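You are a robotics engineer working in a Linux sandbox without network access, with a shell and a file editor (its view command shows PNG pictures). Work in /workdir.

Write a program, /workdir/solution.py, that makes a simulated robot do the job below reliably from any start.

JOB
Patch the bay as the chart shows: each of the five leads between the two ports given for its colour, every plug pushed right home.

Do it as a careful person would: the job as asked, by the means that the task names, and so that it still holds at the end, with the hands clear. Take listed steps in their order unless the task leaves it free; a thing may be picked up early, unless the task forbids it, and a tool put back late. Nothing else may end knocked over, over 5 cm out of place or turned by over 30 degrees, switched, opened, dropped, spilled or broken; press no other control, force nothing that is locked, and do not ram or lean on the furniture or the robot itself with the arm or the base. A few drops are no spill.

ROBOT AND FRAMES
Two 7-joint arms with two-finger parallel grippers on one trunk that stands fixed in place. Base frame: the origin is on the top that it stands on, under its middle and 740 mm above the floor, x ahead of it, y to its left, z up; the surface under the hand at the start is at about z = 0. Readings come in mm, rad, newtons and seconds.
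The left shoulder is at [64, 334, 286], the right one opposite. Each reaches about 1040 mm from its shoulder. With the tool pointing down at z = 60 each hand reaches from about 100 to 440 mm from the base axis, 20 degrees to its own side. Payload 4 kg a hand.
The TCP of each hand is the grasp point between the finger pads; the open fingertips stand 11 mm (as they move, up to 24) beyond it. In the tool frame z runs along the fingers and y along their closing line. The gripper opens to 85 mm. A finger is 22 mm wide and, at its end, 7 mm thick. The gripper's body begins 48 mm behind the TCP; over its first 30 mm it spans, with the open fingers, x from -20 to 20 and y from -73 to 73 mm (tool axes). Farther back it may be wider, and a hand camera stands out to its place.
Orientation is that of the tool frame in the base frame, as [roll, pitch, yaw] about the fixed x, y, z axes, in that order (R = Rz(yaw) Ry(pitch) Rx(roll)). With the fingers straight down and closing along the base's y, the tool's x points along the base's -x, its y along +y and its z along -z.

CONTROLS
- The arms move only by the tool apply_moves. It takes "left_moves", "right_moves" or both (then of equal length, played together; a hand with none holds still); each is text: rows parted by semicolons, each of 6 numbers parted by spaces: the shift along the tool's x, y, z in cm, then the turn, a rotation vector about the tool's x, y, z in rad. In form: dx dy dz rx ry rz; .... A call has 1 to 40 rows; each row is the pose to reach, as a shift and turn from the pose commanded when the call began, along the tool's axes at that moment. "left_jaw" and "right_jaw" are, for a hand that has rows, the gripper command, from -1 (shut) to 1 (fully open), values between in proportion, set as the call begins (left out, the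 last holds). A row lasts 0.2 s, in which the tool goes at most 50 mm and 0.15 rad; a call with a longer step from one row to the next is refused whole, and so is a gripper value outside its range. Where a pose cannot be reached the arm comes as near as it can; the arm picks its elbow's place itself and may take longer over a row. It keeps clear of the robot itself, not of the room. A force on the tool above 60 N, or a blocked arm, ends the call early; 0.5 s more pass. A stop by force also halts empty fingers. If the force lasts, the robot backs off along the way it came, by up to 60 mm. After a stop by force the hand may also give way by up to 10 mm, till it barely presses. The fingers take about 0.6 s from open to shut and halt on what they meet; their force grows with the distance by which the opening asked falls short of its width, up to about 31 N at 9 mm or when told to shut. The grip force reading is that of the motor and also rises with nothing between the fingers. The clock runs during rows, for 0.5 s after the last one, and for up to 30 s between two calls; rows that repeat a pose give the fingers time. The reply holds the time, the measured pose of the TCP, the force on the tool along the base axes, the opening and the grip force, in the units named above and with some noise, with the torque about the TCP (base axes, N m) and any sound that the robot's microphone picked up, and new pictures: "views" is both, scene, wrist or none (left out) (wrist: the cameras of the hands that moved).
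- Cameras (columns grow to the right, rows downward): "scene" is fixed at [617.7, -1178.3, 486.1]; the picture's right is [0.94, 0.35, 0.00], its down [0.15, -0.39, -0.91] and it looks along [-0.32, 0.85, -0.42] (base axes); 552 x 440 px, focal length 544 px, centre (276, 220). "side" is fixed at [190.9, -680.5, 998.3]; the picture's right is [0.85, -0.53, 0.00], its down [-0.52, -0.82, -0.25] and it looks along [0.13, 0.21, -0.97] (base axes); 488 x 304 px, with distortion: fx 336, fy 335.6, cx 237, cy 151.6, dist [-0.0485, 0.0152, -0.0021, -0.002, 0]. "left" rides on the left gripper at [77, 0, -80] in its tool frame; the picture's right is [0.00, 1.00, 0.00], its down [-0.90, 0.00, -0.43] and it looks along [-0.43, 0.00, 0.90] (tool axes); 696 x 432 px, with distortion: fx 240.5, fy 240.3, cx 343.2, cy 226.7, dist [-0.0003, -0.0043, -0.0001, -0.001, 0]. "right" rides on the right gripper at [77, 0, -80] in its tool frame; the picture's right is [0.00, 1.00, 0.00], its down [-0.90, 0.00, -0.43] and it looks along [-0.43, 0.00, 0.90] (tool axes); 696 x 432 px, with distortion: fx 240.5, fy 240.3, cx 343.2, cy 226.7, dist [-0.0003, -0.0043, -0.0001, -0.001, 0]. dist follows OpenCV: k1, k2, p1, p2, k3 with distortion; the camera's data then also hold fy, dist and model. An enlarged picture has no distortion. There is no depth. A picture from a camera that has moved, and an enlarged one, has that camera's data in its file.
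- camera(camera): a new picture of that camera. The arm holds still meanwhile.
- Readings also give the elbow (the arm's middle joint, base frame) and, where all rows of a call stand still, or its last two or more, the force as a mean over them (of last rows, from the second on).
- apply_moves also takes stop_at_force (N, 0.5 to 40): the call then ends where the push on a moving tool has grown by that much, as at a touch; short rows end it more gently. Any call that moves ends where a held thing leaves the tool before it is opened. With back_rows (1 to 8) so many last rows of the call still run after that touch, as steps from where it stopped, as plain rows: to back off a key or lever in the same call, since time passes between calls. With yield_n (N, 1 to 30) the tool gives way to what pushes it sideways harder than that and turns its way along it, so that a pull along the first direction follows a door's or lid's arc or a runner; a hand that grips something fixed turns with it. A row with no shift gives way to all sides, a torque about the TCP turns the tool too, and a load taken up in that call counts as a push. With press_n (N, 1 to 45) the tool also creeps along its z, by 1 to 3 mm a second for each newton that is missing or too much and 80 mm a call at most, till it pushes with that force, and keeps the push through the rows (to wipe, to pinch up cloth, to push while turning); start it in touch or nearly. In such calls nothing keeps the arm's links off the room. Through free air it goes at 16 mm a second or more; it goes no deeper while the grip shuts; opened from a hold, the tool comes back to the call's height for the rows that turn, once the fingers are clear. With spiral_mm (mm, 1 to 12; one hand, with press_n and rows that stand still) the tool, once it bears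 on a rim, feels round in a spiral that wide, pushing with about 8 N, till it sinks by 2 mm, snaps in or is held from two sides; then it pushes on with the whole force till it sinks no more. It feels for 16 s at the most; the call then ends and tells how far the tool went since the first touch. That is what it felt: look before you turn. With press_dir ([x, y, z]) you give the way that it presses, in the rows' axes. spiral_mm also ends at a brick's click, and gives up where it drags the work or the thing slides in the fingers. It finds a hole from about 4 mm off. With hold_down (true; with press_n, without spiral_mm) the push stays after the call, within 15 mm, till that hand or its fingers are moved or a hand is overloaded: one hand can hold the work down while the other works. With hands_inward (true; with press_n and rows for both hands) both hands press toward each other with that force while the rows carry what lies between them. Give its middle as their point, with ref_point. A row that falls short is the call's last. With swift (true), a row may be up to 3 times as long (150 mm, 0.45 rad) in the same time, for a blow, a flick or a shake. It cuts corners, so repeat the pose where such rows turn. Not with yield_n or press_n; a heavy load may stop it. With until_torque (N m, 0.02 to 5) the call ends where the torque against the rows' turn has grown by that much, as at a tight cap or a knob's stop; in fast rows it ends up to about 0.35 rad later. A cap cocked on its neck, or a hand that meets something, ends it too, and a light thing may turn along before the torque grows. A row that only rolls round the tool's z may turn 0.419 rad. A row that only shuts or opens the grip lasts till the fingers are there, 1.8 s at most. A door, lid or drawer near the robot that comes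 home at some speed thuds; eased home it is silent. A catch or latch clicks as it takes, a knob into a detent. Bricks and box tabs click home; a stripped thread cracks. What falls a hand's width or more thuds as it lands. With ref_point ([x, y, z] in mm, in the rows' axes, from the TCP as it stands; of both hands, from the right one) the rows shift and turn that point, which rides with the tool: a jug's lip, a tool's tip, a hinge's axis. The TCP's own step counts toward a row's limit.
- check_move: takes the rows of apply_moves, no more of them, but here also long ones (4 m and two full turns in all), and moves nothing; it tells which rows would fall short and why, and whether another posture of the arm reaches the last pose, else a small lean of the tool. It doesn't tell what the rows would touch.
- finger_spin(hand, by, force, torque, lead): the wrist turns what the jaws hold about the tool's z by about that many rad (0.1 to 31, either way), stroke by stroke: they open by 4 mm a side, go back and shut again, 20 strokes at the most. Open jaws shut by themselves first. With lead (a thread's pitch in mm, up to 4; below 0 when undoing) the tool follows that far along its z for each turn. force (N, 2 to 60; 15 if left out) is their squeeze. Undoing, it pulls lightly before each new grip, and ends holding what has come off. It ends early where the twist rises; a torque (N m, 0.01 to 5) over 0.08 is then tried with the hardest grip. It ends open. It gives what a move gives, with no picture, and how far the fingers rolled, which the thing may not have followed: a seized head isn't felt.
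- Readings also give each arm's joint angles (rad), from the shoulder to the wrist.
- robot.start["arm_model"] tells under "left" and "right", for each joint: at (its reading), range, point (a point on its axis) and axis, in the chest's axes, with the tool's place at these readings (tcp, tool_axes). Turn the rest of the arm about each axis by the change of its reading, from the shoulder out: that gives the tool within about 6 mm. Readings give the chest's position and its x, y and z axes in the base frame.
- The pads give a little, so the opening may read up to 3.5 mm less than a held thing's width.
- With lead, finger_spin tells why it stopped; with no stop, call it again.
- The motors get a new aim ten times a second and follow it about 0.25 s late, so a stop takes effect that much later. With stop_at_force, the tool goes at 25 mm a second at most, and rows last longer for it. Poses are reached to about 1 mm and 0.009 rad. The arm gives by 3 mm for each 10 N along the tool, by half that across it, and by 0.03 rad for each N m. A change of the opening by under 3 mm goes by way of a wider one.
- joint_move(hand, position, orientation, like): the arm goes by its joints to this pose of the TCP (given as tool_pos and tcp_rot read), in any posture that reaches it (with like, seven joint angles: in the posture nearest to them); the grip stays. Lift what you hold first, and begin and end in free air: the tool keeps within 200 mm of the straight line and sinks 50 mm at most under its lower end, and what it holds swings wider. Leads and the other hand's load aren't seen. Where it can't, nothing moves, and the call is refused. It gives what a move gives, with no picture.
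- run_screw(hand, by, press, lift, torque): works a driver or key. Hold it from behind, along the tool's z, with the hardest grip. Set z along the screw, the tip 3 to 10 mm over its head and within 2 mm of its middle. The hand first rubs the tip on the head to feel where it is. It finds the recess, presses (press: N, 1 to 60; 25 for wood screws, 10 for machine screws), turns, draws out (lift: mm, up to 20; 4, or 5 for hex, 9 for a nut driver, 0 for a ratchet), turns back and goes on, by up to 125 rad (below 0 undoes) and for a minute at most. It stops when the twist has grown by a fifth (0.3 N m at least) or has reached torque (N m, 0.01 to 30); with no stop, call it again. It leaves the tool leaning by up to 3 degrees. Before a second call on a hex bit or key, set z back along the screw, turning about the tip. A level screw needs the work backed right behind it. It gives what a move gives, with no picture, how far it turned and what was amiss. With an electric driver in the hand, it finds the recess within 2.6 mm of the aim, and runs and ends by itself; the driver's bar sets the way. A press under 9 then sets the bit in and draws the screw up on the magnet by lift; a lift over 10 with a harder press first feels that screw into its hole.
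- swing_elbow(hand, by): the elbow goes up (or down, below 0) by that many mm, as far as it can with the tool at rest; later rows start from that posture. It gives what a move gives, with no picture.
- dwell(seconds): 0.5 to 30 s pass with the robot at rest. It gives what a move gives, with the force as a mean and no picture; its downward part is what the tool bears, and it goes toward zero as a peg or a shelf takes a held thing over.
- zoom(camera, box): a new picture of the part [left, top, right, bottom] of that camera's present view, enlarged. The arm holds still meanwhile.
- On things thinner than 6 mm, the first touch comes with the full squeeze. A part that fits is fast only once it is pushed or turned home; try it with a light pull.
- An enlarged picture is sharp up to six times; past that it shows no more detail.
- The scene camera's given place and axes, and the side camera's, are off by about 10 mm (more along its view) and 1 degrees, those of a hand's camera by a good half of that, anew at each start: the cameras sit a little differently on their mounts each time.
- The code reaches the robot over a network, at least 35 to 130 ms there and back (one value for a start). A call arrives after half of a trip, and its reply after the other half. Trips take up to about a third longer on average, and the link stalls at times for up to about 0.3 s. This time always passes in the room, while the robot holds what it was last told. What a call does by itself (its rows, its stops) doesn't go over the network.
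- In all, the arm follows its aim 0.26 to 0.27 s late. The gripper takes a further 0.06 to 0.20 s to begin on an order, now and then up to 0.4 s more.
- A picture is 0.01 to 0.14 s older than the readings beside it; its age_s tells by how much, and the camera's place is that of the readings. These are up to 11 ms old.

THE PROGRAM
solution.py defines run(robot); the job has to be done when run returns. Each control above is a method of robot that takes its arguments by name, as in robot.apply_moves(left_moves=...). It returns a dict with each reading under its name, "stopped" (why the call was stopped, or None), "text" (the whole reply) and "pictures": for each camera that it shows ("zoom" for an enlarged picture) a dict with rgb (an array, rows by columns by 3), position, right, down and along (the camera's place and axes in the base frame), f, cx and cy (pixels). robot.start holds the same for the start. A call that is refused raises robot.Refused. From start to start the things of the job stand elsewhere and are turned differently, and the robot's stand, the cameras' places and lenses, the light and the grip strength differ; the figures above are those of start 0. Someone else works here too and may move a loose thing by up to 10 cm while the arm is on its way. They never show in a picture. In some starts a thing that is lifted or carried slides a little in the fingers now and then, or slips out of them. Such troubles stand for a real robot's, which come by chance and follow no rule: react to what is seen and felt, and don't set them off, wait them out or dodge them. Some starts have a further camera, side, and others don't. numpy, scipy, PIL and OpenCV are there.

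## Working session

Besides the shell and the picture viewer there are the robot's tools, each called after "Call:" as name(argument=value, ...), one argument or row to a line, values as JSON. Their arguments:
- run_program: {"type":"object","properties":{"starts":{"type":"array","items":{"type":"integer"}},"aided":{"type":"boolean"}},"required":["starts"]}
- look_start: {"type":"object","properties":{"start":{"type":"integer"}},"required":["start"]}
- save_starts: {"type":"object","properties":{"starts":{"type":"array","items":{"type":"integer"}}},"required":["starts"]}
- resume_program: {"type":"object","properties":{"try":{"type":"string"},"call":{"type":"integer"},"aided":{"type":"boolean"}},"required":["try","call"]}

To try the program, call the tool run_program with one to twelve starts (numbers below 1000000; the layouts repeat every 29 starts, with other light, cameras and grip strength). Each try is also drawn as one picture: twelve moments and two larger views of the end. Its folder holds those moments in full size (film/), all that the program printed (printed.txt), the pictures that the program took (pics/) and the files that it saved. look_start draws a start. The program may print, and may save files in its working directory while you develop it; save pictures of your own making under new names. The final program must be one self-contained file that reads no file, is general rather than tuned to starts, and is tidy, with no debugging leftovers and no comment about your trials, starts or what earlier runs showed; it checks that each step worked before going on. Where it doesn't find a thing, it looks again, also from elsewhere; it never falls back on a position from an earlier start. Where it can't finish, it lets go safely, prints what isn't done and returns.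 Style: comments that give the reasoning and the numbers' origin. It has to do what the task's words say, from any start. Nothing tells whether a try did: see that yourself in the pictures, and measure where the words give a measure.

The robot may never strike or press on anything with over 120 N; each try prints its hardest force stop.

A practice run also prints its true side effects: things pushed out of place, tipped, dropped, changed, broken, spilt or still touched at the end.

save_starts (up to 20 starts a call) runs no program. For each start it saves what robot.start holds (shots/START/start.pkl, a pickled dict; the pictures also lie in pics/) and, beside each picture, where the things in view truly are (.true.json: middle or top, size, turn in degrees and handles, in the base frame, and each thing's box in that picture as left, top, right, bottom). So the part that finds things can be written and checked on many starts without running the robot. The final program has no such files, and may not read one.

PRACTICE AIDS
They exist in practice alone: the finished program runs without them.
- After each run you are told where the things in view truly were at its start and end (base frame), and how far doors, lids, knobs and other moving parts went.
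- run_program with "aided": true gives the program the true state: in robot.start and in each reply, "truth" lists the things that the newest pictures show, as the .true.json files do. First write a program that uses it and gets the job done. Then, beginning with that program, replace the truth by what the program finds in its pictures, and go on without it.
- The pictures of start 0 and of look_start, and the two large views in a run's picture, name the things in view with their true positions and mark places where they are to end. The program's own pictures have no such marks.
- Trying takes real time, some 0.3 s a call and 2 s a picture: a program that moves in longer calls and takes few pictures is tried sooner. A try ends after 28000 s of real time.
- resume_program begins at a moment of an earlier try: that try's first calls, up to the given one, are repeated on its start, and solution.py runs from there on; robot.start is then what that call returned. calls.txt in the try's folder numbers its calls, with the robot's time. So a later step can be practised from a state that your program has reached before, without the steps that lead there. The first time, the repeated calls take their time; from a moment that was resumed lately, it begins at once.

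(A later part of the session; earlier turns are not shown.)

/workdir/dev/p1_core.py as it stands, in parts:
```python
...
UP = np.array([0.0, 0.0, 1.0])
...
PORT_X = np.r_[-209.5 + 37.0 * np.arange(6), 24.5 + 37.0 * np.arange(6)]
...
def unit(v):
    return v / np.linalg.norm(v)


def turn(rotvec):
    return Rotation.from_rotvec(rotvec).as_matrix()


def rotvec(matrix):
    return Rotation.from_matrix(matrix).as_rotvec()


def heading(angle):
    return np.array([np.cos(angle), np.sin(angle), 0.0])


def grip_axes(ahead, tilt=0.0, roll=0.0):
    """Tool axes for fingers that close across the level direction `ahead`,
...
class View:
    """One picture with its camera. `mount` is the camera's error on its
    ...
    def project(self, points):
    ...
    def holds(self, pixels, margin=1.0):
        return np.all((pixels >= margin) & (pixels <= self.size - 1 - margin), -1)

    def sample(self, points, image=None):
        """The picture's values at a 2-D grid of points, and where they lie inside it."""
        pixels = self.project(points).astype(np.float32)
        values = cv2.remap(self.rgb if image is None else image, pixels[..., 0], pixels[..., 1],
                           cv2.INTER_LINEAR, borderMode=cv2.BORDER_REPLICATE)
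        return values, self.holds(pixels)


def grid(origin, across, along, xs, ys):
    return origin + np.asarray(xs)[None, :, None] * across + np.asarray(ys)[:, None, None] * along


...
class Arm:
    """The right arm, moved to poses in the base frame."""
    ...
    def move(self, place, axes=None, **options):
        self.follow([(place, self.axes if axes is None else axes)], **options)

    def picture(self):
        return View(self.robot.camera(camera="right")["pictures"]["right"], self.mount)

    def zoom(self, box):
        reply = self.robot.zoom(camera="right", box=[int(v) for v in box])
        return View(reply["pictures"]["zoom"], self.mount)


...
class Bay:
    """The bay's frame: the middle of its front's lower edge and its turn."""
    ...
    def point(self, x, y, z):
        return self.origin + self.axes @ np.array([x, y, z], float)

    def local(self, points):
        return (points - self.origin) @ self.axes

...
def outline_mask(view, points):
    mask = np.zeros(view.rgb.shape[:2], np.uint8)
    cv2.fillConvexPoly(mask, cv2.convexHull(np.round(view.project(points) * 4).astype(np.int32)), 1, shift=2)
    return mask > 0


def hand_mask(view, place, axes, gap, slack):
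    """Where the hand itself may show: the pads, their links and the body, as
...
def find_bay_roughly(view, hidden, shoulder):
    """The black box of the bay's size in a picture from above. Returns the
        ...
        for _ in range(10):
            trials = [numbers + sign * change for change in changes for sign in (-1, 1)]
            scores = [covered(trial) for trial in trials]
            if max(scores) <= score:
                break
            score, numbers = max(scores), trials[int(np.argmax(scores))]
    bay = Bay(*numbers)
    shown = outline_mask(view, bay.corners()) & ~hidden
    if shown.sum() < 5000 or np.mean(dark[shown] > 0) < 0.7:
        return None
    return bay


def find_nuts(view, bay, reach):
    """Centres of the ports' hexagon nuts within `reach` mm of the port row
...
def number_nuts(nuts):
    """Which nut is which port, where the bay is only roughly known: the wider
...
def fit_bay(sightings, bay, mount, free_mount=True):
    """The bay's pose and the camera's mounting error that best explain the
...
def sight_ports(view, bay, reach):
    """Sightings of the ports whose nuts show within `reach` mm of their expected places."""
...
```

View /workdir/pics/a.png

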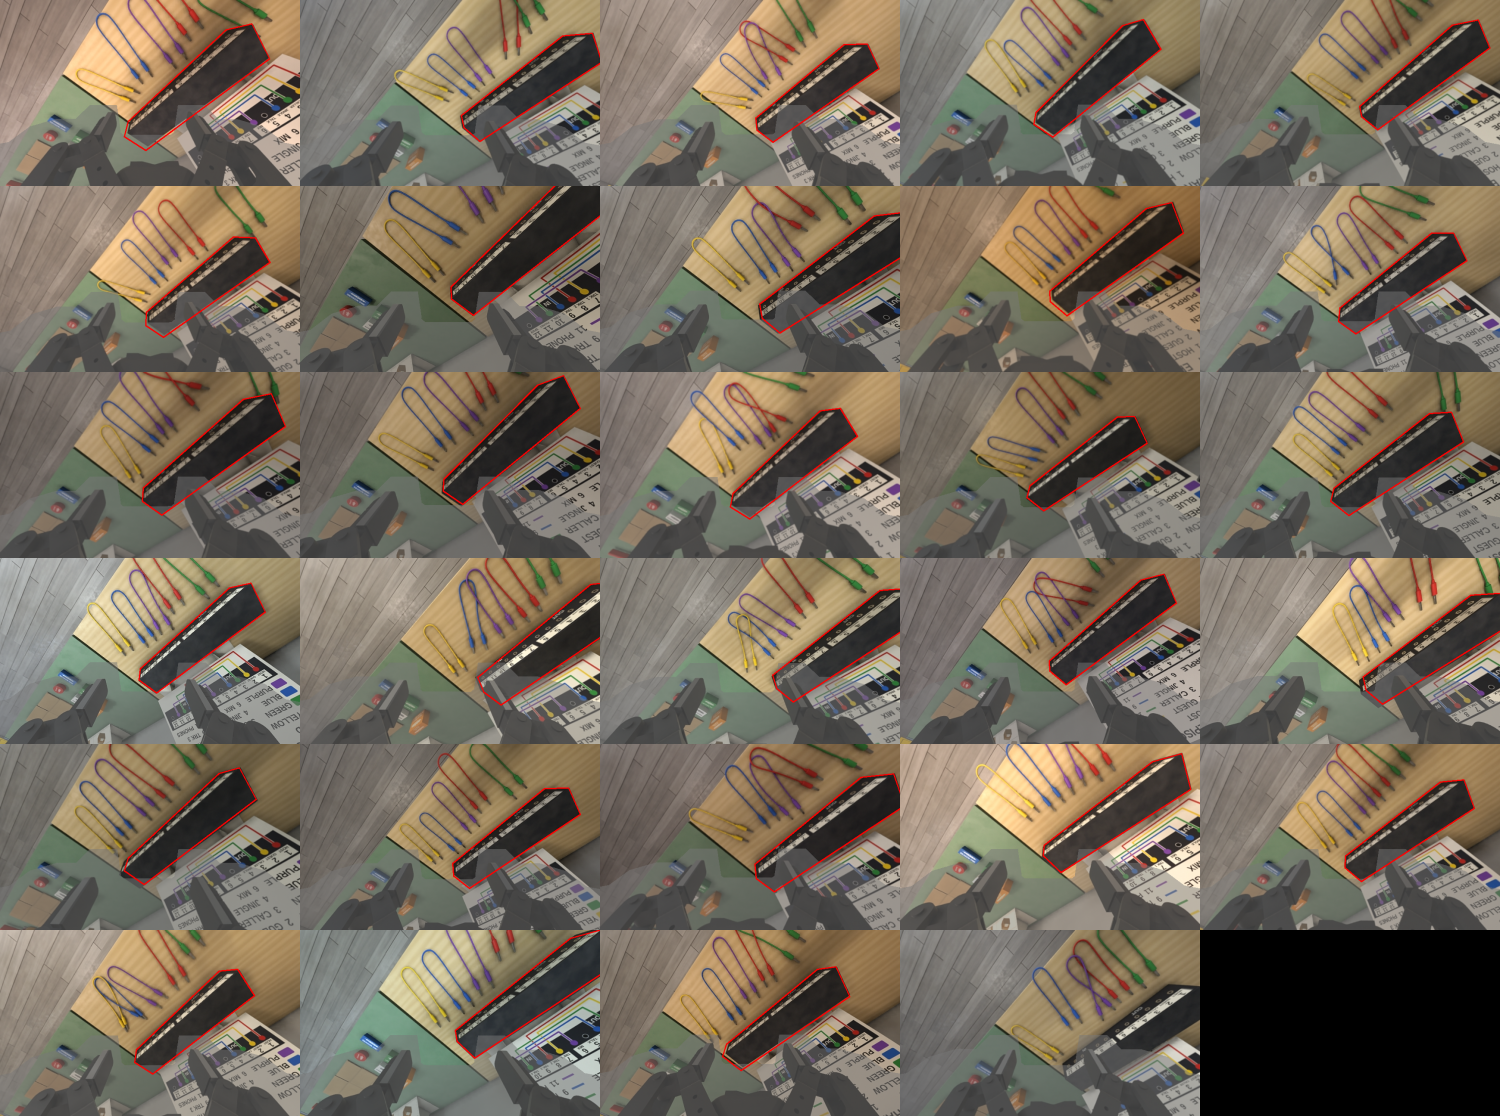

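```bash
cd /workdir; sed -i 's/np.mean(dark\[shown\] > 0) < 0.7/np.mean(dark[shown] > 0) < 0.5/' dev/p1_core.py; cat > dev/exp1.py <<'E'

import pickle
np.set_printoptions(suppress=True,linewidth=200,precision=2)
SH=np.array([64,-334,286.])
LOG=[]
def calibrate(robot,arm):
    v=View(robot.start['pictures']['right'],arm.mount)
    bay=find_bay_roughly(v,hand_mask(v,arm.place,arm.axes,arm.gap,8),SH)
    arm.move(bay.point(0,-80,270),grip_axes(bay.inward),hold=1)
    v=arm.picture()
    bay=find_bay_roughly(v,hand_mask(v,arm.place,arm.axes,arm.gap,8),SH)
    arm.move(bay.point(0,-60,160),grip_axes(bay.inward,.2),hold=1)
    v=arm.picture()
    nuts=find_nuts(v,bay,35); pairs=number_nuts(nuts); print(len(nuts),len(pairs))
    S=[(v,j,v.project(bay.point(nuts[i,0],0,nuts[i,1]))) for i,j in pairs]
    bay,arm.mount,off=fit_bay(S,bay,arm.mount); print(bay.numbers,arm.mount,off.max())
    S=sight_ports(v,bay,4)
    for x,y,z,t,ro,ya in [(110,-60,80,.4,0,.5),(110,-60,80,.1,-.2,-.5),(-80,-50,90,.05,.35,0)]:
        arm.move(bay.point(x,y,z),turn(UP*ya)@grip_axes(bay.inward,t,ro),hold=2)
        v=arm.picture()
        S+=sight_ports(v,bay,12)
        bay,arm.mount,off=fit_bay(S,bay,arm.mount); print(len(S),bay.numbers,arm.mount*[1,1,1,100,100,100],off.max(),off.mean())
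    return bay
def settle(arm,p,R,tol=.3,n=4):
    for k in range(n):
        arm.move(p,R,hold=1)
        print('   err',arm.place-p,rotvec(arm.axes@R.T)*1000)
        if np.linalg.norm(arm.place-p)<tol: break
def snap(arm,tag):
    c=arm.place+arm.axes@[0,0,20]
    v=View(arm.robot.start['pictures']['right'],arm.mount)
    v=arm.picture(); u=v.project(c)
    z=arm.zoom([u[0]-87,u[1]-54,u[0]+87,u[1]+54])
    LOG.append((tag,v.__dict__,z.__dict__,arm.place,arm.axes,arm.gap))
def run(robot):
    arm=Arm(robot)
    plugs=[t for t in robot.start['truth'] if t['name']=='blue plug']
    bay=calibrate(robot,arm)
    print(bay.numbers)
    for t,port in ((plugs[1],8),):
        c=np.array(t['centre'],float); a=heading(np.radians(t['yaw']+90))
        R=grip_axes(a,0.0); g=c-a*20; g[2]=0
        arm.move(g+UP*80,R,gap=28,hold=2); snap(arm,'above')
        settle(arm,g+UP*32,R); snap(arm,'near')
        f0=arm.force
        arm.move(g+UP*15,R,step=1.5,stop_at_force=4); print('touch',arm.place,arm.force,arm.stopped,arm.gap)
        arm.move(arm.place+UP*2,R); print(arm.place,arm.force)
        arm.move(arm.place,R,gap=0,hold=4); print('grip',arm.place,arm.force,arm.gap,arm.reply['right_grip_force']); snap(arm,'gripped')
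        zg=arm.place[2]
        arm.move(arm.place+UP*50,R,hold=1); print(arm.force,arm.gap); snap(arm,'lifted')
        R=grip_axes(bay.inward)
        p=bay.point(PORT_X[port],-65,40+zg-7)
        settle(arm,p,R); snap(arm,'before')
        for k in range(5):
            arm.move(arm.place+bay.along*.3,arm.axes,hold=1); print('small',bay.local(arm.place))
        settle(arm,p,R)
        for k in range(22):
            q=bay.local(arm.place)
            arm.move(bay.point(PORT_X[port],q[1]+2,40+zg-7),R,hold=3)
            print(bay.local(arm.place),arm.force@bay.axes,np.array(arm.reply['right_wrist_torque'])@bay.axes,arm.stopped,[l for l in arm.reply['text'].split('\n') if not l.startswith(('right','chest','clock','left'))])
            if abs(arm.force@bay.inward)>25: break
        snap(arm,'in')
        arm.move(arm.place,R,gap=19,hold=4)
        arm.move(arm.place+UP*60,R); snap(arm,'out')
    pickle.dump((LOG,bay.numbers,arm.mount),open('log.pkl','wb'))
    print('.'*600)
E
cat dev/p1_core.py dev/exp1.py > solution.py
```

```text
(no output)
```

Call:
run_program(
  starts=[3],
  aided=true,
)

```text
start 3: the program ran to its end; ended at 72 s after 69 calls; force stops 0; side effects: none; picture: runs/005_start3/film.png
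truly, at the start (base frame, mm): red patch lead middle [231.0, -455.0, 3.0]; red plug middle [300.0, -346.0, 7.0], turned -43.0 degrees; red plug middle [333.0, -377.0, 7.0], turned -43.0 degrees; yellow patch lead middle [400.0, -641.0, 3.0]; yellow plug middle [500.0, -559.0, 7.0], turned -61.0 degrees; yellow plug middle [522.0, -600.0, 7.0], turned -61.0 degrees; green patch lead middle [161.0, -408.0, 3.0]; green plug middle [196.0, -284.0, 7.0], turned -26.0 degrees; green plug middle [237.0, -304.0, 7.0], turned -26.0 degrees; blue patch lead middle [391.0, -557.0, 3.0]; blue plug middle [463.0, -450.0, 7.0], turned -44.0 degrees; blue plug middle [496.0, -483.0, 7.0], turned -44.0 degrees; purple patch lead middle [298.0, -486.0, 3.0]; purple plug middle [376.0, -384.0, 7.0], turned -48.0 degrees; purple plug middle [407.0, -418.0, 7.0], turned -48.0 degrees; patch bay middle [493.0, -309.0, 44.0], turned -42.0 degrees
truly, at the end (base frame, mm): red patch lead middle [231.0, -455.0, 3.0]; red plug middle [300.0, -346.0, 7.0], turned -43.0 degrees; red plug middle [333.0, -377.0, 7.0], turned -43.0 degrees; yellow patch lead middle [400.0, -641.0, 3.0]; yellow plug middle [500.0, -559.0, 7.0], turned -61.0 degrees; yellow plug middle [522.0, -600.0, 7.0], turned -61.0 degrees; green patch lead middle [161.0, -408.0, 3.0]; green plug middle [196.0, -284.0, 7.0], turned -26.0 degrees; green plug middle [237.0, -304.0, 7.0], turned -26.0 degrees; blue patch lead middle [434.0, -524.0, 13.0]; blue plug middle [475.0, -416.0, 7.0], turned -38.0 degrees; blue plug middle [525.0, -421.0, 40.0], turned -42.0 degrees; purple patch lead middle [298.0, -486.0, 3.0]; purple plug middle [376.0, -384.0, 7.0], turned -48.0 degrees; purple plug middle [407.0, -418.0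, 7.0], turned -48.0 degrees; patch bay middle [493.0, -309.0, 44.0], turned -42.0 degrees
43 0.75]
   err [ 0.9  -0.04 -0.2 ] [-4.79  2.14  0.75]
small [ 98.52 -65.31  58.  ]
small [ 99.12 -64.64  57.6 ]
small [ 99.47 -64.73  57.3 ]
small [ 99.47 -64.73  57.3 ]
small [ 99.33 -64.72  56.3 ]
   err [ 0.3  -0.44  0.4 ] [ 4.16 -5.85 -1.26]
   err [ 0.2  -0.34  0.1 ] [-4.79  2.14 -0.25]
   err [ 0.1  -0.24 -0.1 ] [ 3.72  4.17 -0.25]
[ 99.   -63.14  58.3 ] [ 0.19 -0.37 -0.5 ] [-0.01  0.01 -0.02] None []
[ 98.12 -61.11  58.3 ] [-0.05  0.36 -0.2 ] [ 0.01 -0.04 -0.01] None []
[ 98.14 -59.62  59.2 ] [-0.2   0.22  0.1 ] [-0.01 -0.01  0.  ] None []
[ 98.09 -57.92  58.  ] [ 0.18  0.7  -0.6 ] [0.02 0.02 0.  ] None []
[ 98.56 -55.9   58.8 ] [0.79 0.17 0.4 ] [-0.   -0.04  0.  ] None []
[ 98.07 -53.39  58.9 ] [ 0.25  0.62 -0.4 ] [-0.01  0.07 -0.01] None []
[ 98.51 -51.93  58.1 ] [1.03 0.65 1.7 ] [ 0.06  0.01 -0.03] None []
[ 98.49 -49.8   58.4 ] [-0.48 -0.96  0.5 ] [0.03 0.01 0.02] None []
[ 98.76 -47.55  58.5 ] [-0.94 -0.3   0.8 ] [0.04 0.03 0.04] None []
[ 98.2  -46.17  58.4 ] [ 0.19 -2.77  2.5 ] [ 0.12 -0.05 -0.03] None []
[ 98.22 -44.54  58.6 ] [ 0.91 -2.67  1.3 ] [ 0.03 -0.04 -0.03] None []
[ 98.34 -42.57  58.3 ] [ 1.91 -2.59  1.2 ] [ 0.07 -0.   -0.02] None []
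[ 98.78 -41.1   58.1 ] [ 0.51 -3.43  1.3 ] [ 0.04 -0.02 -0.03] None []
[ 98.25 -39.16  58.3 ] [ 0.18 -3.06  2.5 ] [ 0.05  0.   -0.01] None []
[ 98.67 -37.98  58.1 ] [-2.23 -5.61  3.6 ] [0.07 0.05 0.08] None []
[ 98.46 -37.9   58.2 ] [-0.9 -7.1  2.9] [ 0.01 -0.    0.03] None []
[ 98.89 -36.72  58.4 ] [ -2.92 -10.1    3.9 ] [-0.01  0.04  0.17] None []
[ 98.55 -33.94  58.1 ] [-1.19 -8.29  1.3 ] [-0.09 -0.01  0.08] None []
[ 98.77 -31.33  57.9 ] [-0.82 -8.1   0.3 ] [-0.09 -0.01  0.02] None []
[ 98.59 -29.62  57.9 ] [ 0.03 -8.15  0.8 ] [-0.1   0.03 -0.01] None []
[ 98.34 -29.04  58.3 ] [ 0.54 -7.82 -0.8 ] [-0.18 -0.01 -0.07] None []
[ 98.47 -26.64  58.1 ] [ 0.77 -7.62 -0.7 ] [-0.2  -0.05 -0.07] None ['heard: snap']
........................................................................................................................................................................................................................................................................................................................................................................................................................................................................................................................................................................................................................
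```

```bash
cd /workdir/runs/005_start3; head -24 printed.txt | cut -c1-200; python3 - <<'E'
import cv2, numpy as np, pickle
L,b,m=pickle.load(open('log.pkl','rb'))
ims=[]
for tag,v,z,p,R,g in L[1:]:
    ims.append(np.hstack([cv2.resize(v['rgb'],(464,288)),cv2.resize(z['rgb'],(464,288))])[::-1,::-1,::-1])
cv2.imwrite('/workdir/pics/a.png',np.vstack([np.hstack(ims[r*2:r*2+2]) for r in range(3)]))
E
```

```text
12 12
[ 460.78 -352.01   -0.73] [-0.01  2.68 -3.68 -0.    0.    0.  ] 0.06447990262594731
18 [ 456.62 -350.07   -0.73] [ 3.66  2.16 -4.46  0.02  0.44 -0.33] 0.06494798473575936 0.04309837086604737
23 [ 456.46 -350.29   -0.73] [ 3.79  2.13 -4.61  0.1   0.41 -0.37] 0.11581697494015246 0.0590238814163033
27 [ 456.41 -350.29   -0.73] [ 3.64  2.2  -4.62  0.14  0.47 -0.41] 0.2754987594891412 0.09205409847561956
[ 456.41 -350.29   -0.73]
   err [ 0.09  0.69 -2.7 ] [-2.57  1.66 -3.26]
   err [ 0.09 -0.31 -1.1 ] [-1.85  0.97 -3.26]
   err [-0.41  0.59 -0.3 ] [6.04 1.96 5.75]
   err [-0.41  0.79 -0.2 ] [-2.4  -6.83  5.73]
touch [ 483.5 -497.    23.7] [ 0.6 -0.8 -0.1] stopped in row 7 (right hand): the force on the tool changed by as much as was asked; the commanded pose now lies on the row's line, as far along as the t
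[ 483.  -497.3   25.4] [0.  0.2 0.4]
grip [ 483.4 -497.9   25.4] [ 0.4  0.3 -0.2] 13.8 27.3
[-0.5 -0.2 -0.7] 13.8
   err [-0.6   1.06  0.6 ] [-6.28  3.47 -0.25]
   err [-0.6  -0.74 -0.2 ] [ 4.16 -5.85 -1.26]
   err [-0.2   0.76 -0.3 ] [3.05 3.43 0.75]
   err [ 0.9  -0.04 -0.2 ] [-4.79  2.14  0.75]
small [ 98.52 -65.31  58.  ]
small [ 99.12 -64.64  57.6 ]
small [ 99.47 -64.73  57.3 ]
small [ 99.47 -64.73  57.3 ]
small [ 99.33 -64.72  56.3 ]
   err [ 0.3  -0.44  0.4 ] [ 4.16 -5.85 -1.26]
```

View /workdir/pics/a.png

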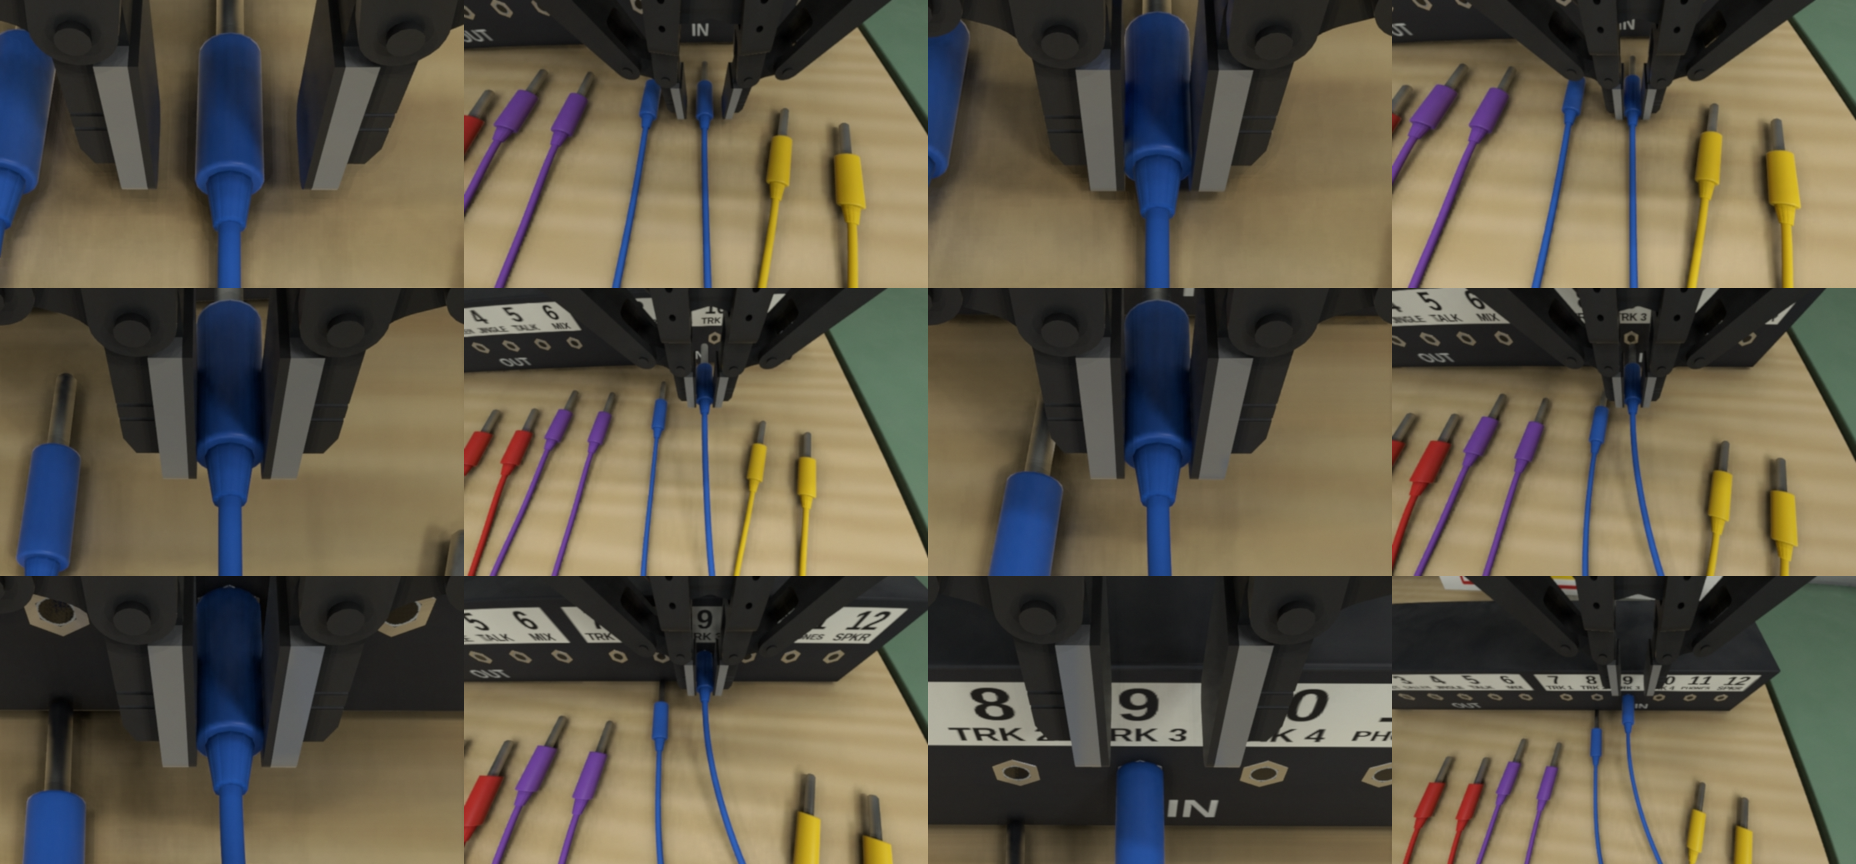

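```bash
cd /workdir; cat > dev/lib.py <<'E'
import pickle,json,glob,time,sys
exec(open('/workdir/dev/p1_core.py').read())
np.set_printoptions(suppress=True,linewidth=200,precision=2)
def mk(d):
    v=View.__new__(View); v.__dict__.update(d); return v
E
cat > dev/t5.py <<'E'
exec(open('/workdir/dev/lib.py').read())
L,b,m=pickle.load(open('runs/005_start3/log.pkl','rb'))
ims=[]
for k in (0,2):
    tag,v,z,p,R,g=L[k]; v=mk(v); z=mk(z)
    a=-R[:,0]; c=np.r_[L[2][3][:2],7]
    im,_=(v if k==0 else z).sample(grid(c,a,np.cross(a,UP),np.arange(-50,70,.1),np.arange(-15,15,.1)))
    im=im[...,::-1].copy()
    for x in range(0,1200,50): cv2.line(im,(x,0),(x,20 if x%100 else 40),(255,255,255),1)
    ims.append(im); print((v.place-c)@np.c_[a,np.cross(a,UP),UP])
# top view of the other plug from the last picture
tag,v,z,p,R,g=L[3]; z=mk(z)
a=heading(np.radians(46)); c=np.array([463,-450,7.])
im,_=z.sample(grid(c,a,np.cross(a,UP),np.arange(-70,50,.1),np.arange(-15,15,.1))); ims.append(im[...,::-1])
cv2.imwrite('pics/a.png',np.vstack(ims))
import matplotlib
E
python3 dev/t5.py; cat > dev/t6.py <<'E'
exec(open('/workdir/dev/lib.py').read())
ims=[]
for s in (0,1,8,10,13,15,19,21,23,26,28,6):
    st=pickle.load(open(f'shots/{s}/start.pkl','rb'))
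    v=View(st['pictures']['right'],np.zeros(6))
    rgb=v.rgb[:260,170:].astype('f4').reshape(-1,3)+6
    u=np.log(rgb[:,0]/rgb[:,1]); w=np.log(rgb[:,2]/rgb[:,1])
    H,_,_=np.histogram2d(w,u,bins=300,range=[[-2,1.2],[-1.4,1.8]])
    im=cv2.applyColorMap(np.clip(np.log1p(cv2.GaussianBlur(H,(0,0),1.5)*8)*45,0,255).astype('u1'),cv2.COLORMAP_JET)
    for t in (-1,0,1):
        cv2.line(im,(int((t+1.4)/3.2*300),0),(int((t+1.4)/3.2*300),300),(255,255,255)); cv2.line(im,(0,int((t+2)/3.2*300)),(300,int((t+2)/3.2*300)),(255,255,255))
    ims.append(im)
cv2.imwrite('pics/b.png',np.vstack([np.hstack(ims[r*4:r*4+4]) for r in range(3)]))
E
python3 dev/t6.py
```

```text
[-78.25  -4.18 163.9 ]
[-76.37  -4.18 103.79]Traceback (most recent call last):
  File "/workdir/dev/t5.py", line 16, in <module>
    import matplotlib
ModuleNotFoundError: No module named 'matplotlib'
```

View /workdir/pics/a.png

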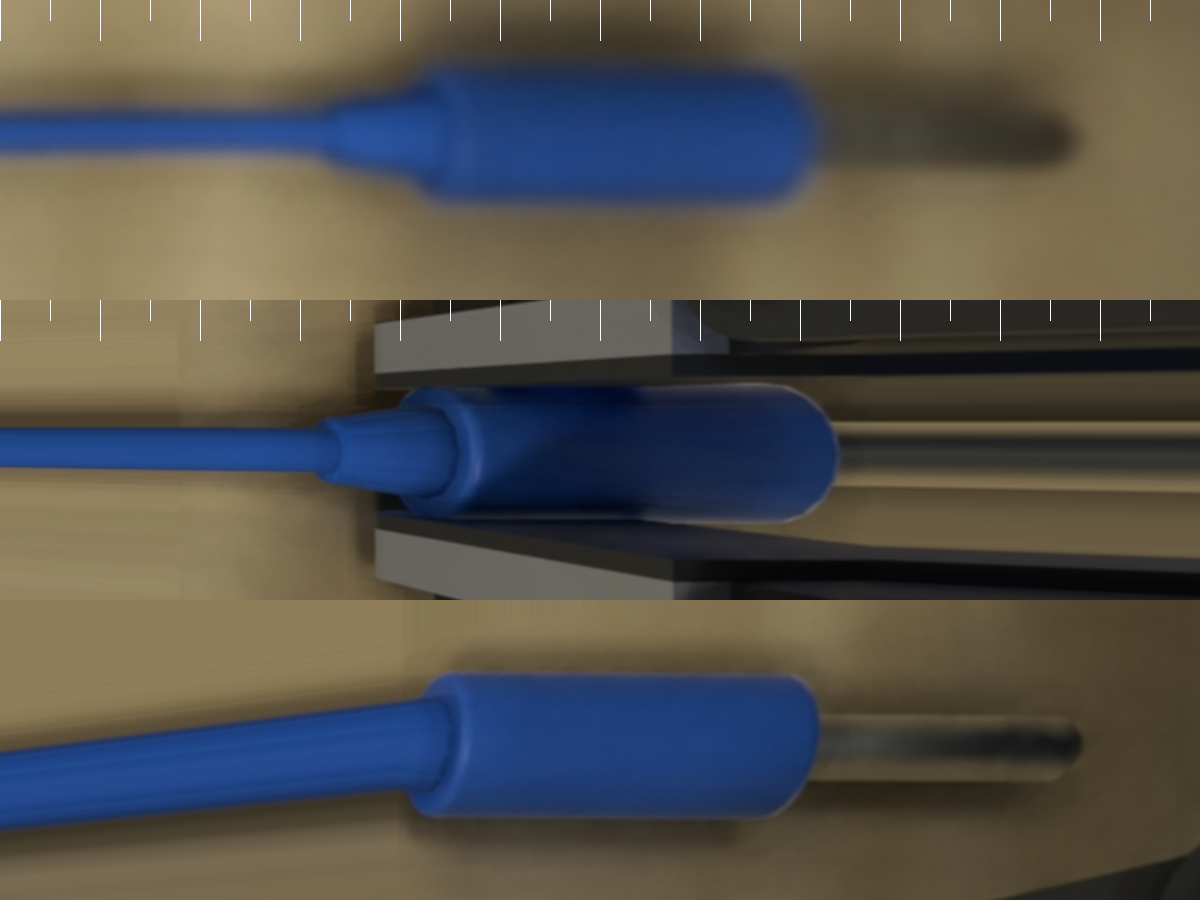

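View /workdir/pics/b.png

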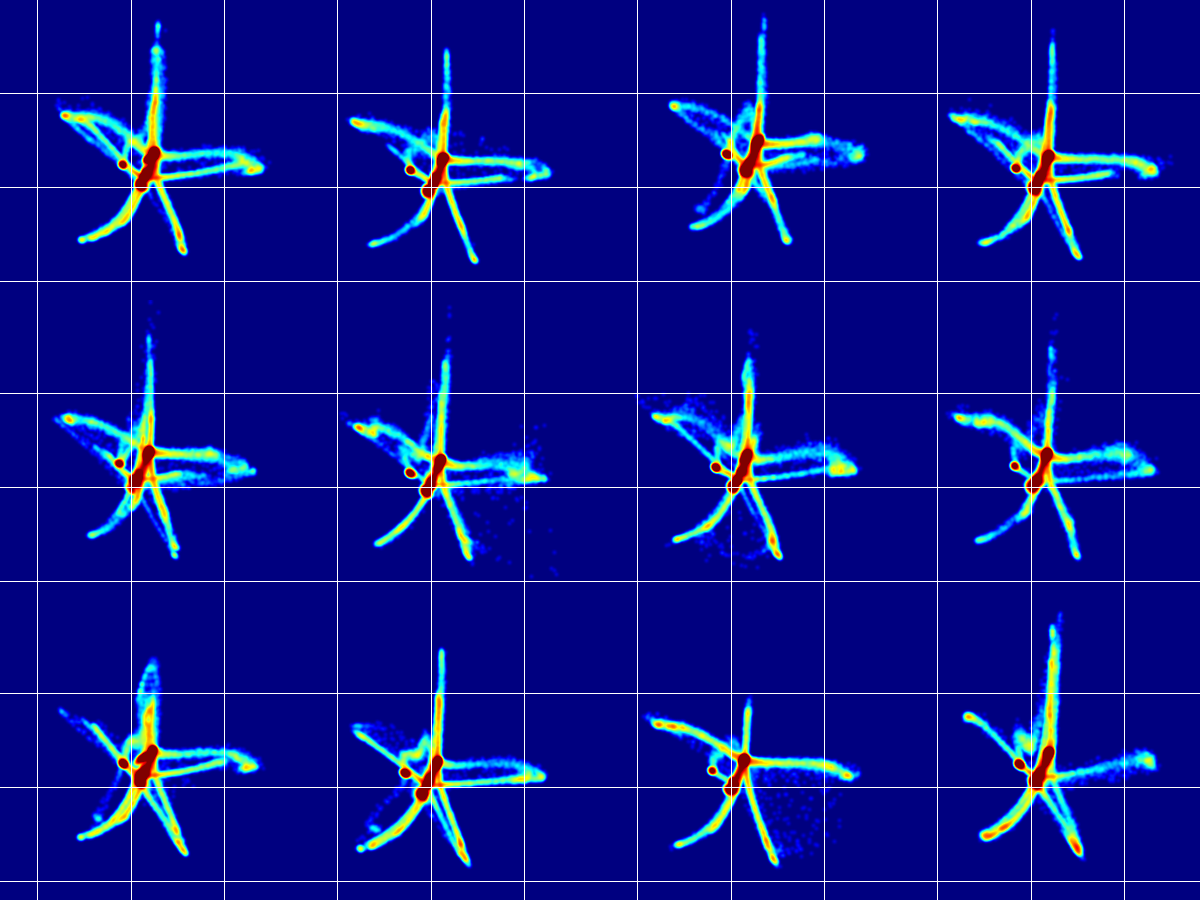

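```bash
cd /workdir; cat > dev/p2_see.py <<'E'


# ----------------------------------------------------------------- colours

COLOURS = ("red", "yellow", "green", "blue", "purple")
# Each colour as (log R/G, log B/G), counted from midway between the table top
# and neutral grey, so that the lamp's colour and strength drop out.
HUES = np.array([[1.17, -0.03], [0.10, -1.29], [-0.86, -0.57], [-0.68, 0.77], [0.39, 0.88]], np.float32)
TABLE_TO_MIDWAY = np.array([-0.06, 0.165], np.float32)
COLOURED = 0.42  # share of the full colour from which a pixel counts; greys and both tables stay under 0.3


def chroma(rgb):
    logs = np.log(cv2.GaussianBlur(rgb.astype(np.float32), (0, 0), 0.6) + 7)  # the offset quiets the grain in the dark
    return logs[..., [0, 2]] - logs[..., 1:2]


def colour_shares(rgb, neutral):
    """For each pixel and lead colour, how much of that colour it shows (0 to about 1)."""
    offset = chroma(rgb) - neutral
    along = offset @ (HUES / np.linalg.norm(HUES, axis=1, keepdims=True)).T
    shares = along / np.linalg.norm(HUES, axis=1)
    return np.where(along >= along.max(-1, keepdims=True), shares, 0).astype(np.float32)


def colour_labels(shares):
    return np.where(shares.max(-1) > COLOURED, shares.argmax(-1), -1)


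# ------------------------------------------------------------------- plugs

# A plug, measured in calibrated pictures (mm). Places along it count backwards
# from its shoulder, the barrel's front, which meets the nut when it is home.
PIN, BARREL, TAIL = 30.0, 34.0, 10.0
PIN_RADIUS, BARREL_RADIUS, CORD_RADIUS = 3.2, 7.0, 2.0


class Plug:
    def __init__(self, colour, shoulder, ahead, score=1.0):
        self.colour, self.shoulder, self.ahead, self.score = colour, shoulder, ahead, score
        self.side = unit(np.cross(ahead, UP))

    def at(self, back):
        return self.shoulder - np.multiply.outer(back, self.ahead)

    def rings(self, *sections):
        """Points round the axis, for sections given as (place along it, radius)."""
        angles = np.linspace(0, 2 * np.pi, 36, endpoint=False)
        circle = np.outer(np.cos(angles), self.side) + np.outer(np.sin(angles), np.cross(self.side, self.ahead))
        return np.concatenate([self.at(back) + radius * circle for back, radius in sections])

    def mask(self, view, grow=0.0, pin=False):
        mask = outline_mask(view, self.rings((-grow, BARREL_RADIUS + grow), (BARREL + grow, BARREL_RADIUS + grow)))
        mask |= outline_mask(view, self.rings((BARREL, 4.3 + grow), (BARREL + TAIL, 2.8 + grow)))
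        if pin:
            mask |= outline_mask(view, self.rings((-PIN - grow, PIN_RADIUS + grow), (0, PIN_RADIUS + grow)))
        return mask


class Plan:
    """A picture laid flat at the height of a lying plug's axis, in bay coordinates."""

    def __init__(self, view, bay, neutral, xs, ys, cell, hidden=None):
        self.view, self.bay, self.cell = view, bay, cell
        self.corner = np.array([xs[0], ys[0]], float)
        self.points = grid(bay.origin + BARREL_RADIUS * UP, bay.along, bay.inward,
                           np.arange(*xs, cell), np.arange(*ys, cell))
        self.rgb, self.known = view.sample(self.points)
        if hidden is not None:
            self.known &= view.sample(self.points, hidden.astype(np.uint8))[0] == 0
        self.shares = colour_shares(self.rgb, neutral) * self.known[..., None]
        self.labels = colour_labels(self.shares)
        self.light = np.log(self.rgb.max(2).astype(np.float32) + 7)

    def pixels(self, points):
        return (self.bay.local(points)[..., :2] - self.corner) / self.cell

    def read(self, image, points):
        col, row = np.moveaxis(np.round(self.pixels(points)).astype(int), -1, 0)
        return image[np.clip(row, 0, image.shape[0] - 1), np.clip(col, 0, image.shape[1] - 1)]


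def patch(backs, sides):
    return np.array([(back, side) for back in backs for side in sides], float)


# Spots of a lying plug's picture, as (back from the shoulder, sideways), with the weight of its colour there.
PLUG_PATTERN = [(patch(np.linspace(2, 32, 11), (-5, -2.5, 0, 2.5, 5)), 1.0),
                (patch((36, 38, 40, 42), (-1.5, 0, 1.5)), 0.25),
                (patch((46, 49, 52), (0,)), 0.1),
                (patch((-4, -7, -10), (-4, -1.5, 0, 1.5, 4)), -0.35),
                (patch(np.linspace(2, 32, 6), (-10.5, 10.5)), -0.3),
                (patch((39, 42), (-7, 7)), -0.15)]
PIN_SPOTS = patch(np.linspace(-27, -8, 6), (-1, 1))
BESIDE_PIN = patch(np.linspace(-27, -8, 6), (-9, 9))


def find_plugs(plan, colour, count=2):
    """Up to `count` plugs of a colour that lie on the table, the clearest first."""
    present = np.clip((plan.shares[..., colour] - COLOURED) * 4 + 0.5, 0, 1)
    present[(plan.labels >= 0) & (plan.labels != colour)] = 0.5  # under another lead: can't tell
    thick = cv2.blur((plan.labels == colour).astype(np.float32), (int(11 / plan.cell),) * 2)
    stride = max(int(1.5 / plan.cell), 1)
    middles = plan.points[::stride, ::stride][thick[::stride, ::stride] > 0.6]
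    middles = middles[::len(middles) // 1500 + 1]
    if not len(middles):
        return []
    angles = np.radians(np.arange(0, 360, 6))
    scores = np.zeros((len(middles), len(angles)))
    for k, angle in enumerate(angles):
        def mean(image, spots):
            offsets = np.outer(BARREL / 2 - spots[:, 0], heading(angle)) + np.outer(spots[:, 1], heading(angle - np.pi / 2))
            return plan.read(image, middles[:, None] + offsets).mean(1)
        scores[:, k] = sum(weight * mean(present, spots) for spots, weight in PLUG_PATTERN)
        scores[:, k] += 0.15 * np.clip((mean(plan.light, BESIDE_PIN) - mean(plan.light, PIN_SPOTS)) / 0.3, -1, 1)
    plugs = []
    while len(plugs) < count and scores.max() > 0.85:
        i, k = np.unravel_index(scores.argmax(), scores.shape)
        ahead = heading(angles[k])
        plugs.append(Plug(colour, middles[i] + ahead * BARREL / 2, ahead, scores[i, k]))
        offsets = middles - middles[i]
        scores[(np.abs(offsets @ ahead) < BARREL * 0.7) & (np.abs(offsets @ plugs[-1].side) < 11)] = 0
    return plugs


def outline_edges(view, shares, plug, reach, hidden=None):
    """Where the barrel's colour ends in the picture, searched up to `reach` mm
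    across its expected outline. Returns the outline's points in the plug's own
    axes, their outward normals in the picture and the edge pixels found."""
    basis = np.c_[plug.ahead, plug.side, np.cross(plug.side, plug.ahead)]
    points = plug.rings((0, BARREL_RADIUS - 0.5), (0.8, BARREL_RADIUS), (BARREL - 0.8, BARREL_RADIUS),
                        (BARREL, BARREL_RADIUS - 0.5))
    pixels = view.project(points)
    corners = cv2.convexHull(pixels.astype(np.float32), returnPoints=False)[:, 0]
    per_mm = view.focal[0] / ((plug.at(BARREL / 2) - view.place) @ view.axes[:, 2])
    spots, normals = [], []
    for a, b in zip(corners, np.roll(corners, -1)):
        edge = pixels[b] - pixels[a]
        length = np.linalg.norm(edge) / per_mm
        if length < 0.3:
            continue
        normal = unit(np.array([edge[1], -edge[0]]))
        normal *= np.sign(normal @ (pixels[a] - pixels.mean(0)))
        count = int(np.ceil(length / 1.5))
        spots += [points[a] + (points[b] - points[a]) * (k + 0.5) / count for k in range(count)]
        normals += [normal] * count
    spots, normals = np.array(spots), np.array(normals)
    steps = np.arange(-reach - 1, reach + 1, 0.1)
    lines = (view.project(spots)[:, None] + normals[:, None] * steps[:, None] * per_mm).astype(np.float32)

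    def profiles(image):
        return cv2.remap(image.astype(np.float32), lines[..., 0], lines[..., 1], cv2.INTER_LINEAR)

    own = profiles(shares[..., plug.colour])
    spoilt = (colour_labels(shares) >= 0) & (shares.argmax(-1) != plug.colour)
    spoilt = profiles(spoilt if hidden is None else spoilt | hidden) > 0.3
    keep, found = [], []
    for k, profile in enumerate(own):
        level = 0.5 * (np.percentile(profile, 90) + max(np.percentile(profile, 10), 0.1))
        falls = np.flatnonzero((profile[:-1] >= level) & (profile[1:] < level))
        if profile.max() < COLOURED + 0.1 or profile[-5:].mean() > COLOURED or not len(falls):
            continue
        i = falls[np.argmin(np.abs(steps[falls]))]
        if not spoilt[k, max(i - 10, 0):i + 12].any() and view.holds(lines[k, i], 3):
            share = (profile[i] - level) / (profile[i] - profile[i + 1])
            keep.append(k)
            found.append(lines[k, i] + share * (lines[k, i + 1] - lines[k, i]))
    return (spots[keep] - plug.shoulder) @ basis, normals[keep], np.array(found).reshape(-1, 2), per_mm


def fit_plug(view, shares, guess, freedom, reaches=(3.5, 2.0, 1.2), hidden=None):
    """Fit the barrel's outline to the picture. `freedom` tells how far the guess
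    may be off: ahead, sideways, up (mm), turn and pitch (rad). Returns the plug,
    scored by the share of its outline that agrees, or None."""
    top = np.cross(guess.side, guess.ahead)

    def moved(change):  # turns are about the barrel's middle
        ahead = turn(top * change[3] + guess.side * change[4]) @ guess.ahead
        middle = guess.at(BARREL / 2) + np.c_[guess.ahead, guess.side, top] @ change[:3]
        return Plug(guess.colour, middle + ahead * BARREL / 2, ahead)

    change = np.zeros(6)  # the sixth number: how far the blur puts every edge outside the outline
    spread = np.r_[freedom, 0.3]
    for reach in reaches:
        spots, normals, found, per_mm = outline_edges(view, shares, moved(change), reach, hidden)
        if len(spots) < 15:
            return None

        def misses(trial):
            plug = moved(trial)
            points = plug.shoulder + spots @ np.array([plug.ahead, plug.side, np.cross(plug.side, plug.ahead)])
            off = np.sum((found - view.project(points)) * normals, 1) / per_mm - trial[5]
            return np.r_[off / np.sqrt(1 + np.abs(off) / (0.15 * reach)), trial / spread * 0.3]

        change = least_squares(misses, change, x_scale=[1, 1, 1, 0.03, 0.03, 1]).x
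    plug = moved(change)
    agree = np.abs(misses(change)[:-6]) < 0.3
    plug.score = agree.sum() / 75  # a whole outline has about 75 spots
    plug.front_spots = int(np.sum(agree & (spots[:, 0] > -1)))
    return plug
E
cat > dev/exp2.py <<'E'

import pickle
np.set_printoptions(suppress=True,linewidth=200,precision=2)
SH=np.array([64,-334,286.])
LOG=[]
def calibrate(robot,arm):
    v=View(robot.start['pictures']['right'],arm.mount)
    bay=find_bay_roughly(v,hand_mask(v,arm.place,arm.axes,arm.gap,8),SH)
    arm.move(bay.point(0,-80,270),grip_axes(bay.inward),hold=1)
    v=arm.picture()
    bay=find_bay_roughly(v,hand_mask(v,arm.place,arm.axes,arm.gap,8),SH)
    arm.move(bay.point(0,-20,290),grip_axes(bay.inward,.6),hold=1)
    v=arm.picture(); LOG.append(('chart',v.__dict__,arm.zoom([174,130,522,346]).__dict__,arm.place,arm.axes,arm.gap))
    arm.move(bay.point(0,-60,160),grip_axes(bay.inward,.2),hold=1)
    v=arm.picture()
    nuts=find_nuts(v,bay,35); pairs=number_nuts(nuts); print(len(nuts),len(pairs))
    S=[(v,j,v.project(bay.point(nuts[i,0],0,nuts[i,1]))) for i,j in pairs]
    bay,arm.mount,off=fit_bay(S,bay,arm.mount); print(bay.numbers,arm.mount,off.max())
    S=sight_ports(v,bay,4)
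    for x,y,z,t,ro,ya in [(110,-60,80,.4,0,.5),(110,-60,80,.1,-.2,-.5),(-80,-50,90,.05,.35,0)]:
        arm.move(bay.point(x,y,z),turn(UP*ya)@grip_axes(bay.inward,t,ro),hold=2)
        v=arm.picture()
        S+=sight_ports(v,bay,12)
        bay,arm.mount,off=fit_bay(S,bay,arm.mount)
    print(len(S),bay.numbers,arm.mount*[1,1,1,100,100,100],off.max(),off.mean())
    return bay
def settle(arm,p,R,tol=.6,n=4):
    for k in range(n):
        arm.move(p,R,hold=1)
        if np.linalg.norm(arm.place-p)<tol: break
def zoom_at(arm,c,w=174):
    u=arm.last.project(c); u=np.clip(u,[w/2,w*.31],[696-w/2,432-w*.31])
    return arm.zoom([u[0]-w/2,u[1]-w*.31,u[0]+w/2,u[1]+w*.31])
def heard(arm): return [l for l in arm.reply['text'].split('\n') if l.startswith('heard')]
def reach(p,R): return np.linalg.norm(p-309.5*R[:,2]-SH)
def run(robot):
  arm=Arm(robot)
  bay=calibrate(robot,arm)
  neutral=None; done=[]
  try:
    for colour,port in ((4,5),(4,10),(0,0),(0,7),(3,8),(3,3),(2,2),(2,9),(1,6),(1,1),(None,None)):
        arm.move(np.r_[arm.place[:2],max(arm.place[2],130)])
        arm.move(bay.point(-40,-30,270),grip_axes(bay.inward,-.25),hold=1,gap=26)
        v=arm.picture()
        if neutral is None:
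            neutral=np.median(chroma(v.sample(grid(bay.origin,bay.along,bay.inward,np.arange(-200,200,4),np.arange(-200,-20,4)))[0]).reshape(-1,2),0)+TABLE_TO_MIDWAY
        hid=hand_mask(v,arm.place,arm.axes,arm.gap,2)|outline_mask(v,bay.corners())
        for c,p in done: hid|=Plug(c,bay.port(p),bay.inward).mask(v,2)
        plan=Plan(v,bay,neutral,(-450,400),(-350,100),1.0,hid)
        LOG.append(('survey',v.__dict__,None,arm.place,arm.axes,arm.gap))
        if colour is None: break
        plugs=find_plugs(plan,colour)
        print(COLOURS[colour],port+1,[(bay.local(p.shoulder),round(np.degrees(np.arctan2(p.ahead@-bay.along,p.ahead@bay.inward))),round(p.score,2)) for p in plugs])
        if not plugs: continue
        plug=min(plugs,key=lambda p:np.linalg.norm(p.shoulder-bay.port(port)))
        for tilt in (0,-.06,-.12):
            R=grip_axes(plug.ahead,tilt)
            if reach(plug.at(26)-18*R[:,2],R)>247: break
        else:
            print('  out of reach'); continue
        arm.move(plug.at(17)+plug.ahead*77+UP*125,grip_axes(plug.ahead),hold=2)
        arm.last=v=arm.picture(); z=zoom_at(arm,plug.at(17),232)
        LOG.append(('look',v.__dict__,z.__dict__,arm.place,arm.axes,arm.gap))
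        plug2=fit_plug(z,colour_shares(z.rgb,neutral),plug,(5,5,.5,.2,.02))
        if plug2 is None: print('  no fit'); continue
        print('  fit',bay.local(plug2.shoulder),plug2.ahead@bay.axes,plug2.score); plug=plug2
        R=grip_axes(unit(plug.ahead*[1,1,0]),tilt); g=plug.at(26)-17.5*R[:,2]
        arm.move(g+UP*110,R); arm.move(g+UP*50,R,hold=1)
        arm.move(g+UP*22,R,stop_at_force=5); settle(arm,g+UP*22,R,1.0)
        arm.move(g-UP*3,R,stop_at_force=4); print('  touch',arm.place-g,arm.stopped and arm.stopped[:30])
        arm.move(np.r_[g[:2],arm.place[2]+1.0],R)
        arm.move(arm.place,R,gap=0,hold=4); print('  grip',arm.gap,arm.reply['right_grip_force'],arm.force)
        arm.last=arm.picture(); z=zoom_at(arm,plug.at(5),174); LOG.append(('grip',arm.last.__dict__,z.__dict__,arm.place,arm.axes,arm.gap))
        if not 11<arm.gap<15.5:
            arm.move(arm.place,R,gap=26,hold=3); continue
        a=-R[:,0]*[1,1,0]; a=unit(a); sh=arm.place+a*((plug.shoulder-arm.place)@a); sh[2]=7
        f=fit_plug(z,colour_shares(z.rgb,neutral),Plug(colour,sh,a),(5,1,.3,.02,.01))
        loc=lambda f:(arm.axes.T@(f.shoulder-arm.place),arm.axes.T@f.ahead)
        print('  held',*loc(f),f.score)
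        sl,al=loc(f)
        R2=grip_axes(bay.inward,tilt,0)
        for ro in (0,.1,.2,.3):
            R2=grip_axes(bay.inward,tilt,ro)
            if reach(bay.point(PORT_X[port],-42,40)-R2@sl,R2)>255: break
        pre=bay.point(PORT_X[port],-36,40)-R2@sl
        arm.move(arm.place+UP*55,R,step=15)
        arm.move(pre+UP*25-bay.inward*5,R2,step=15); print('  carried',arm.force@bay.axes,arm.gap,arm.stopped)
        settle(arm,pre,R2)
        arm.last=arm.picture(); z=zoom_at(arm,arm.place+arm.axes@sl,174); LOG.append(('pre',arm.last.__dict__,z.__dict__,arm.place,arm.axes,arm.gap))
        f=fit_plug(z,colour_shares(z.rgb,neutral),Plug(colour,arm.place+arm.axes@sl,arm.axes@al),(3,1,2,.02,.05))
        if f: print('  pre ',*loc(f),f.score,'tip',bay.local(f.at(-30))-[PORT_X[port],0,40])
        if arm.gap<10: print('  lost'); continue
        arm.move(pre+bay.inward*14,R2,stop_at_force=5); print('  in1',bay.local(arm.place+arm.axes@sl),arm.force@bay.axes,bool(arm.stopped))
        if bay.local(arm.place+arm.axes@sl)[1]<-26:
            arm.move(pre,R2); arm.move(pre-UP*25-bay.inward*30); arm.move(arm.place,gap=20,hold=3); continue
        arm.move(pre+bay.inward*40,R2,stop_at_force=18,hold=2); print('  in2',bay.local(arm.place+arm.axes@sl),arm.force@bay.axes,bool(arm.stopped),heard(arm))
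        arm.move(arm.place,gap=19,hold=4)
        arm.move(arm.place-arm.axes[:,2]*30,step=15)
        done.append((colour,port))
  finally:
    pickle.dump((LOG,bay.numbers,arm.mount,neutral),open('log.pkl','wb'))
    print('.'*1500)
E
cat dev/p1_core.py dev/p2_see.py dev/exp2.py > solution.py
cat > dev/lib.py <<'E'
import pickle,json,glob,time,sys
exec(open('/workdir/dev/p1_core.py').read()+open('/workdir/dev/p2_see.py').read())
np.set_printoptions(suppress=True,linewidth=200,precision=2)
def mk(d):
    v=View.__new__(View); v.__dict__.update(d); return v
def sheet(ims,cols,name):
    ims=list(ims)
    while len(ims)%cols: ims.append(ims[0]*0)
    cv2.imwrite('/workdir/pics/'+name,np.vstack([np.hstack(ims[r:r+cols]) for r in range(0,len(ims),cols)]))
E
cat > dev/show1.py <<'E'
exec(open('/workdir/dev/lib.py').read())
ims=[]
for run in sys.argv[1:]:
    L,b,m,neutral=pickle.load(open(run+'/log.pkl','rb')); bay=Bay(*b)
    for tag,v,z,p,R,g in L:
        if tag=='survey':
            plan=Plan(mk(v),bay,neutral,(-380,320),(-320,60),1.5)
            ims.append(plan.rgb[::-1,:,::-1])
    while len(ims)%4: ims.append(ims[0]*0)
sheet(ims,4,'a.png')
E
```

```text
(no output)
```

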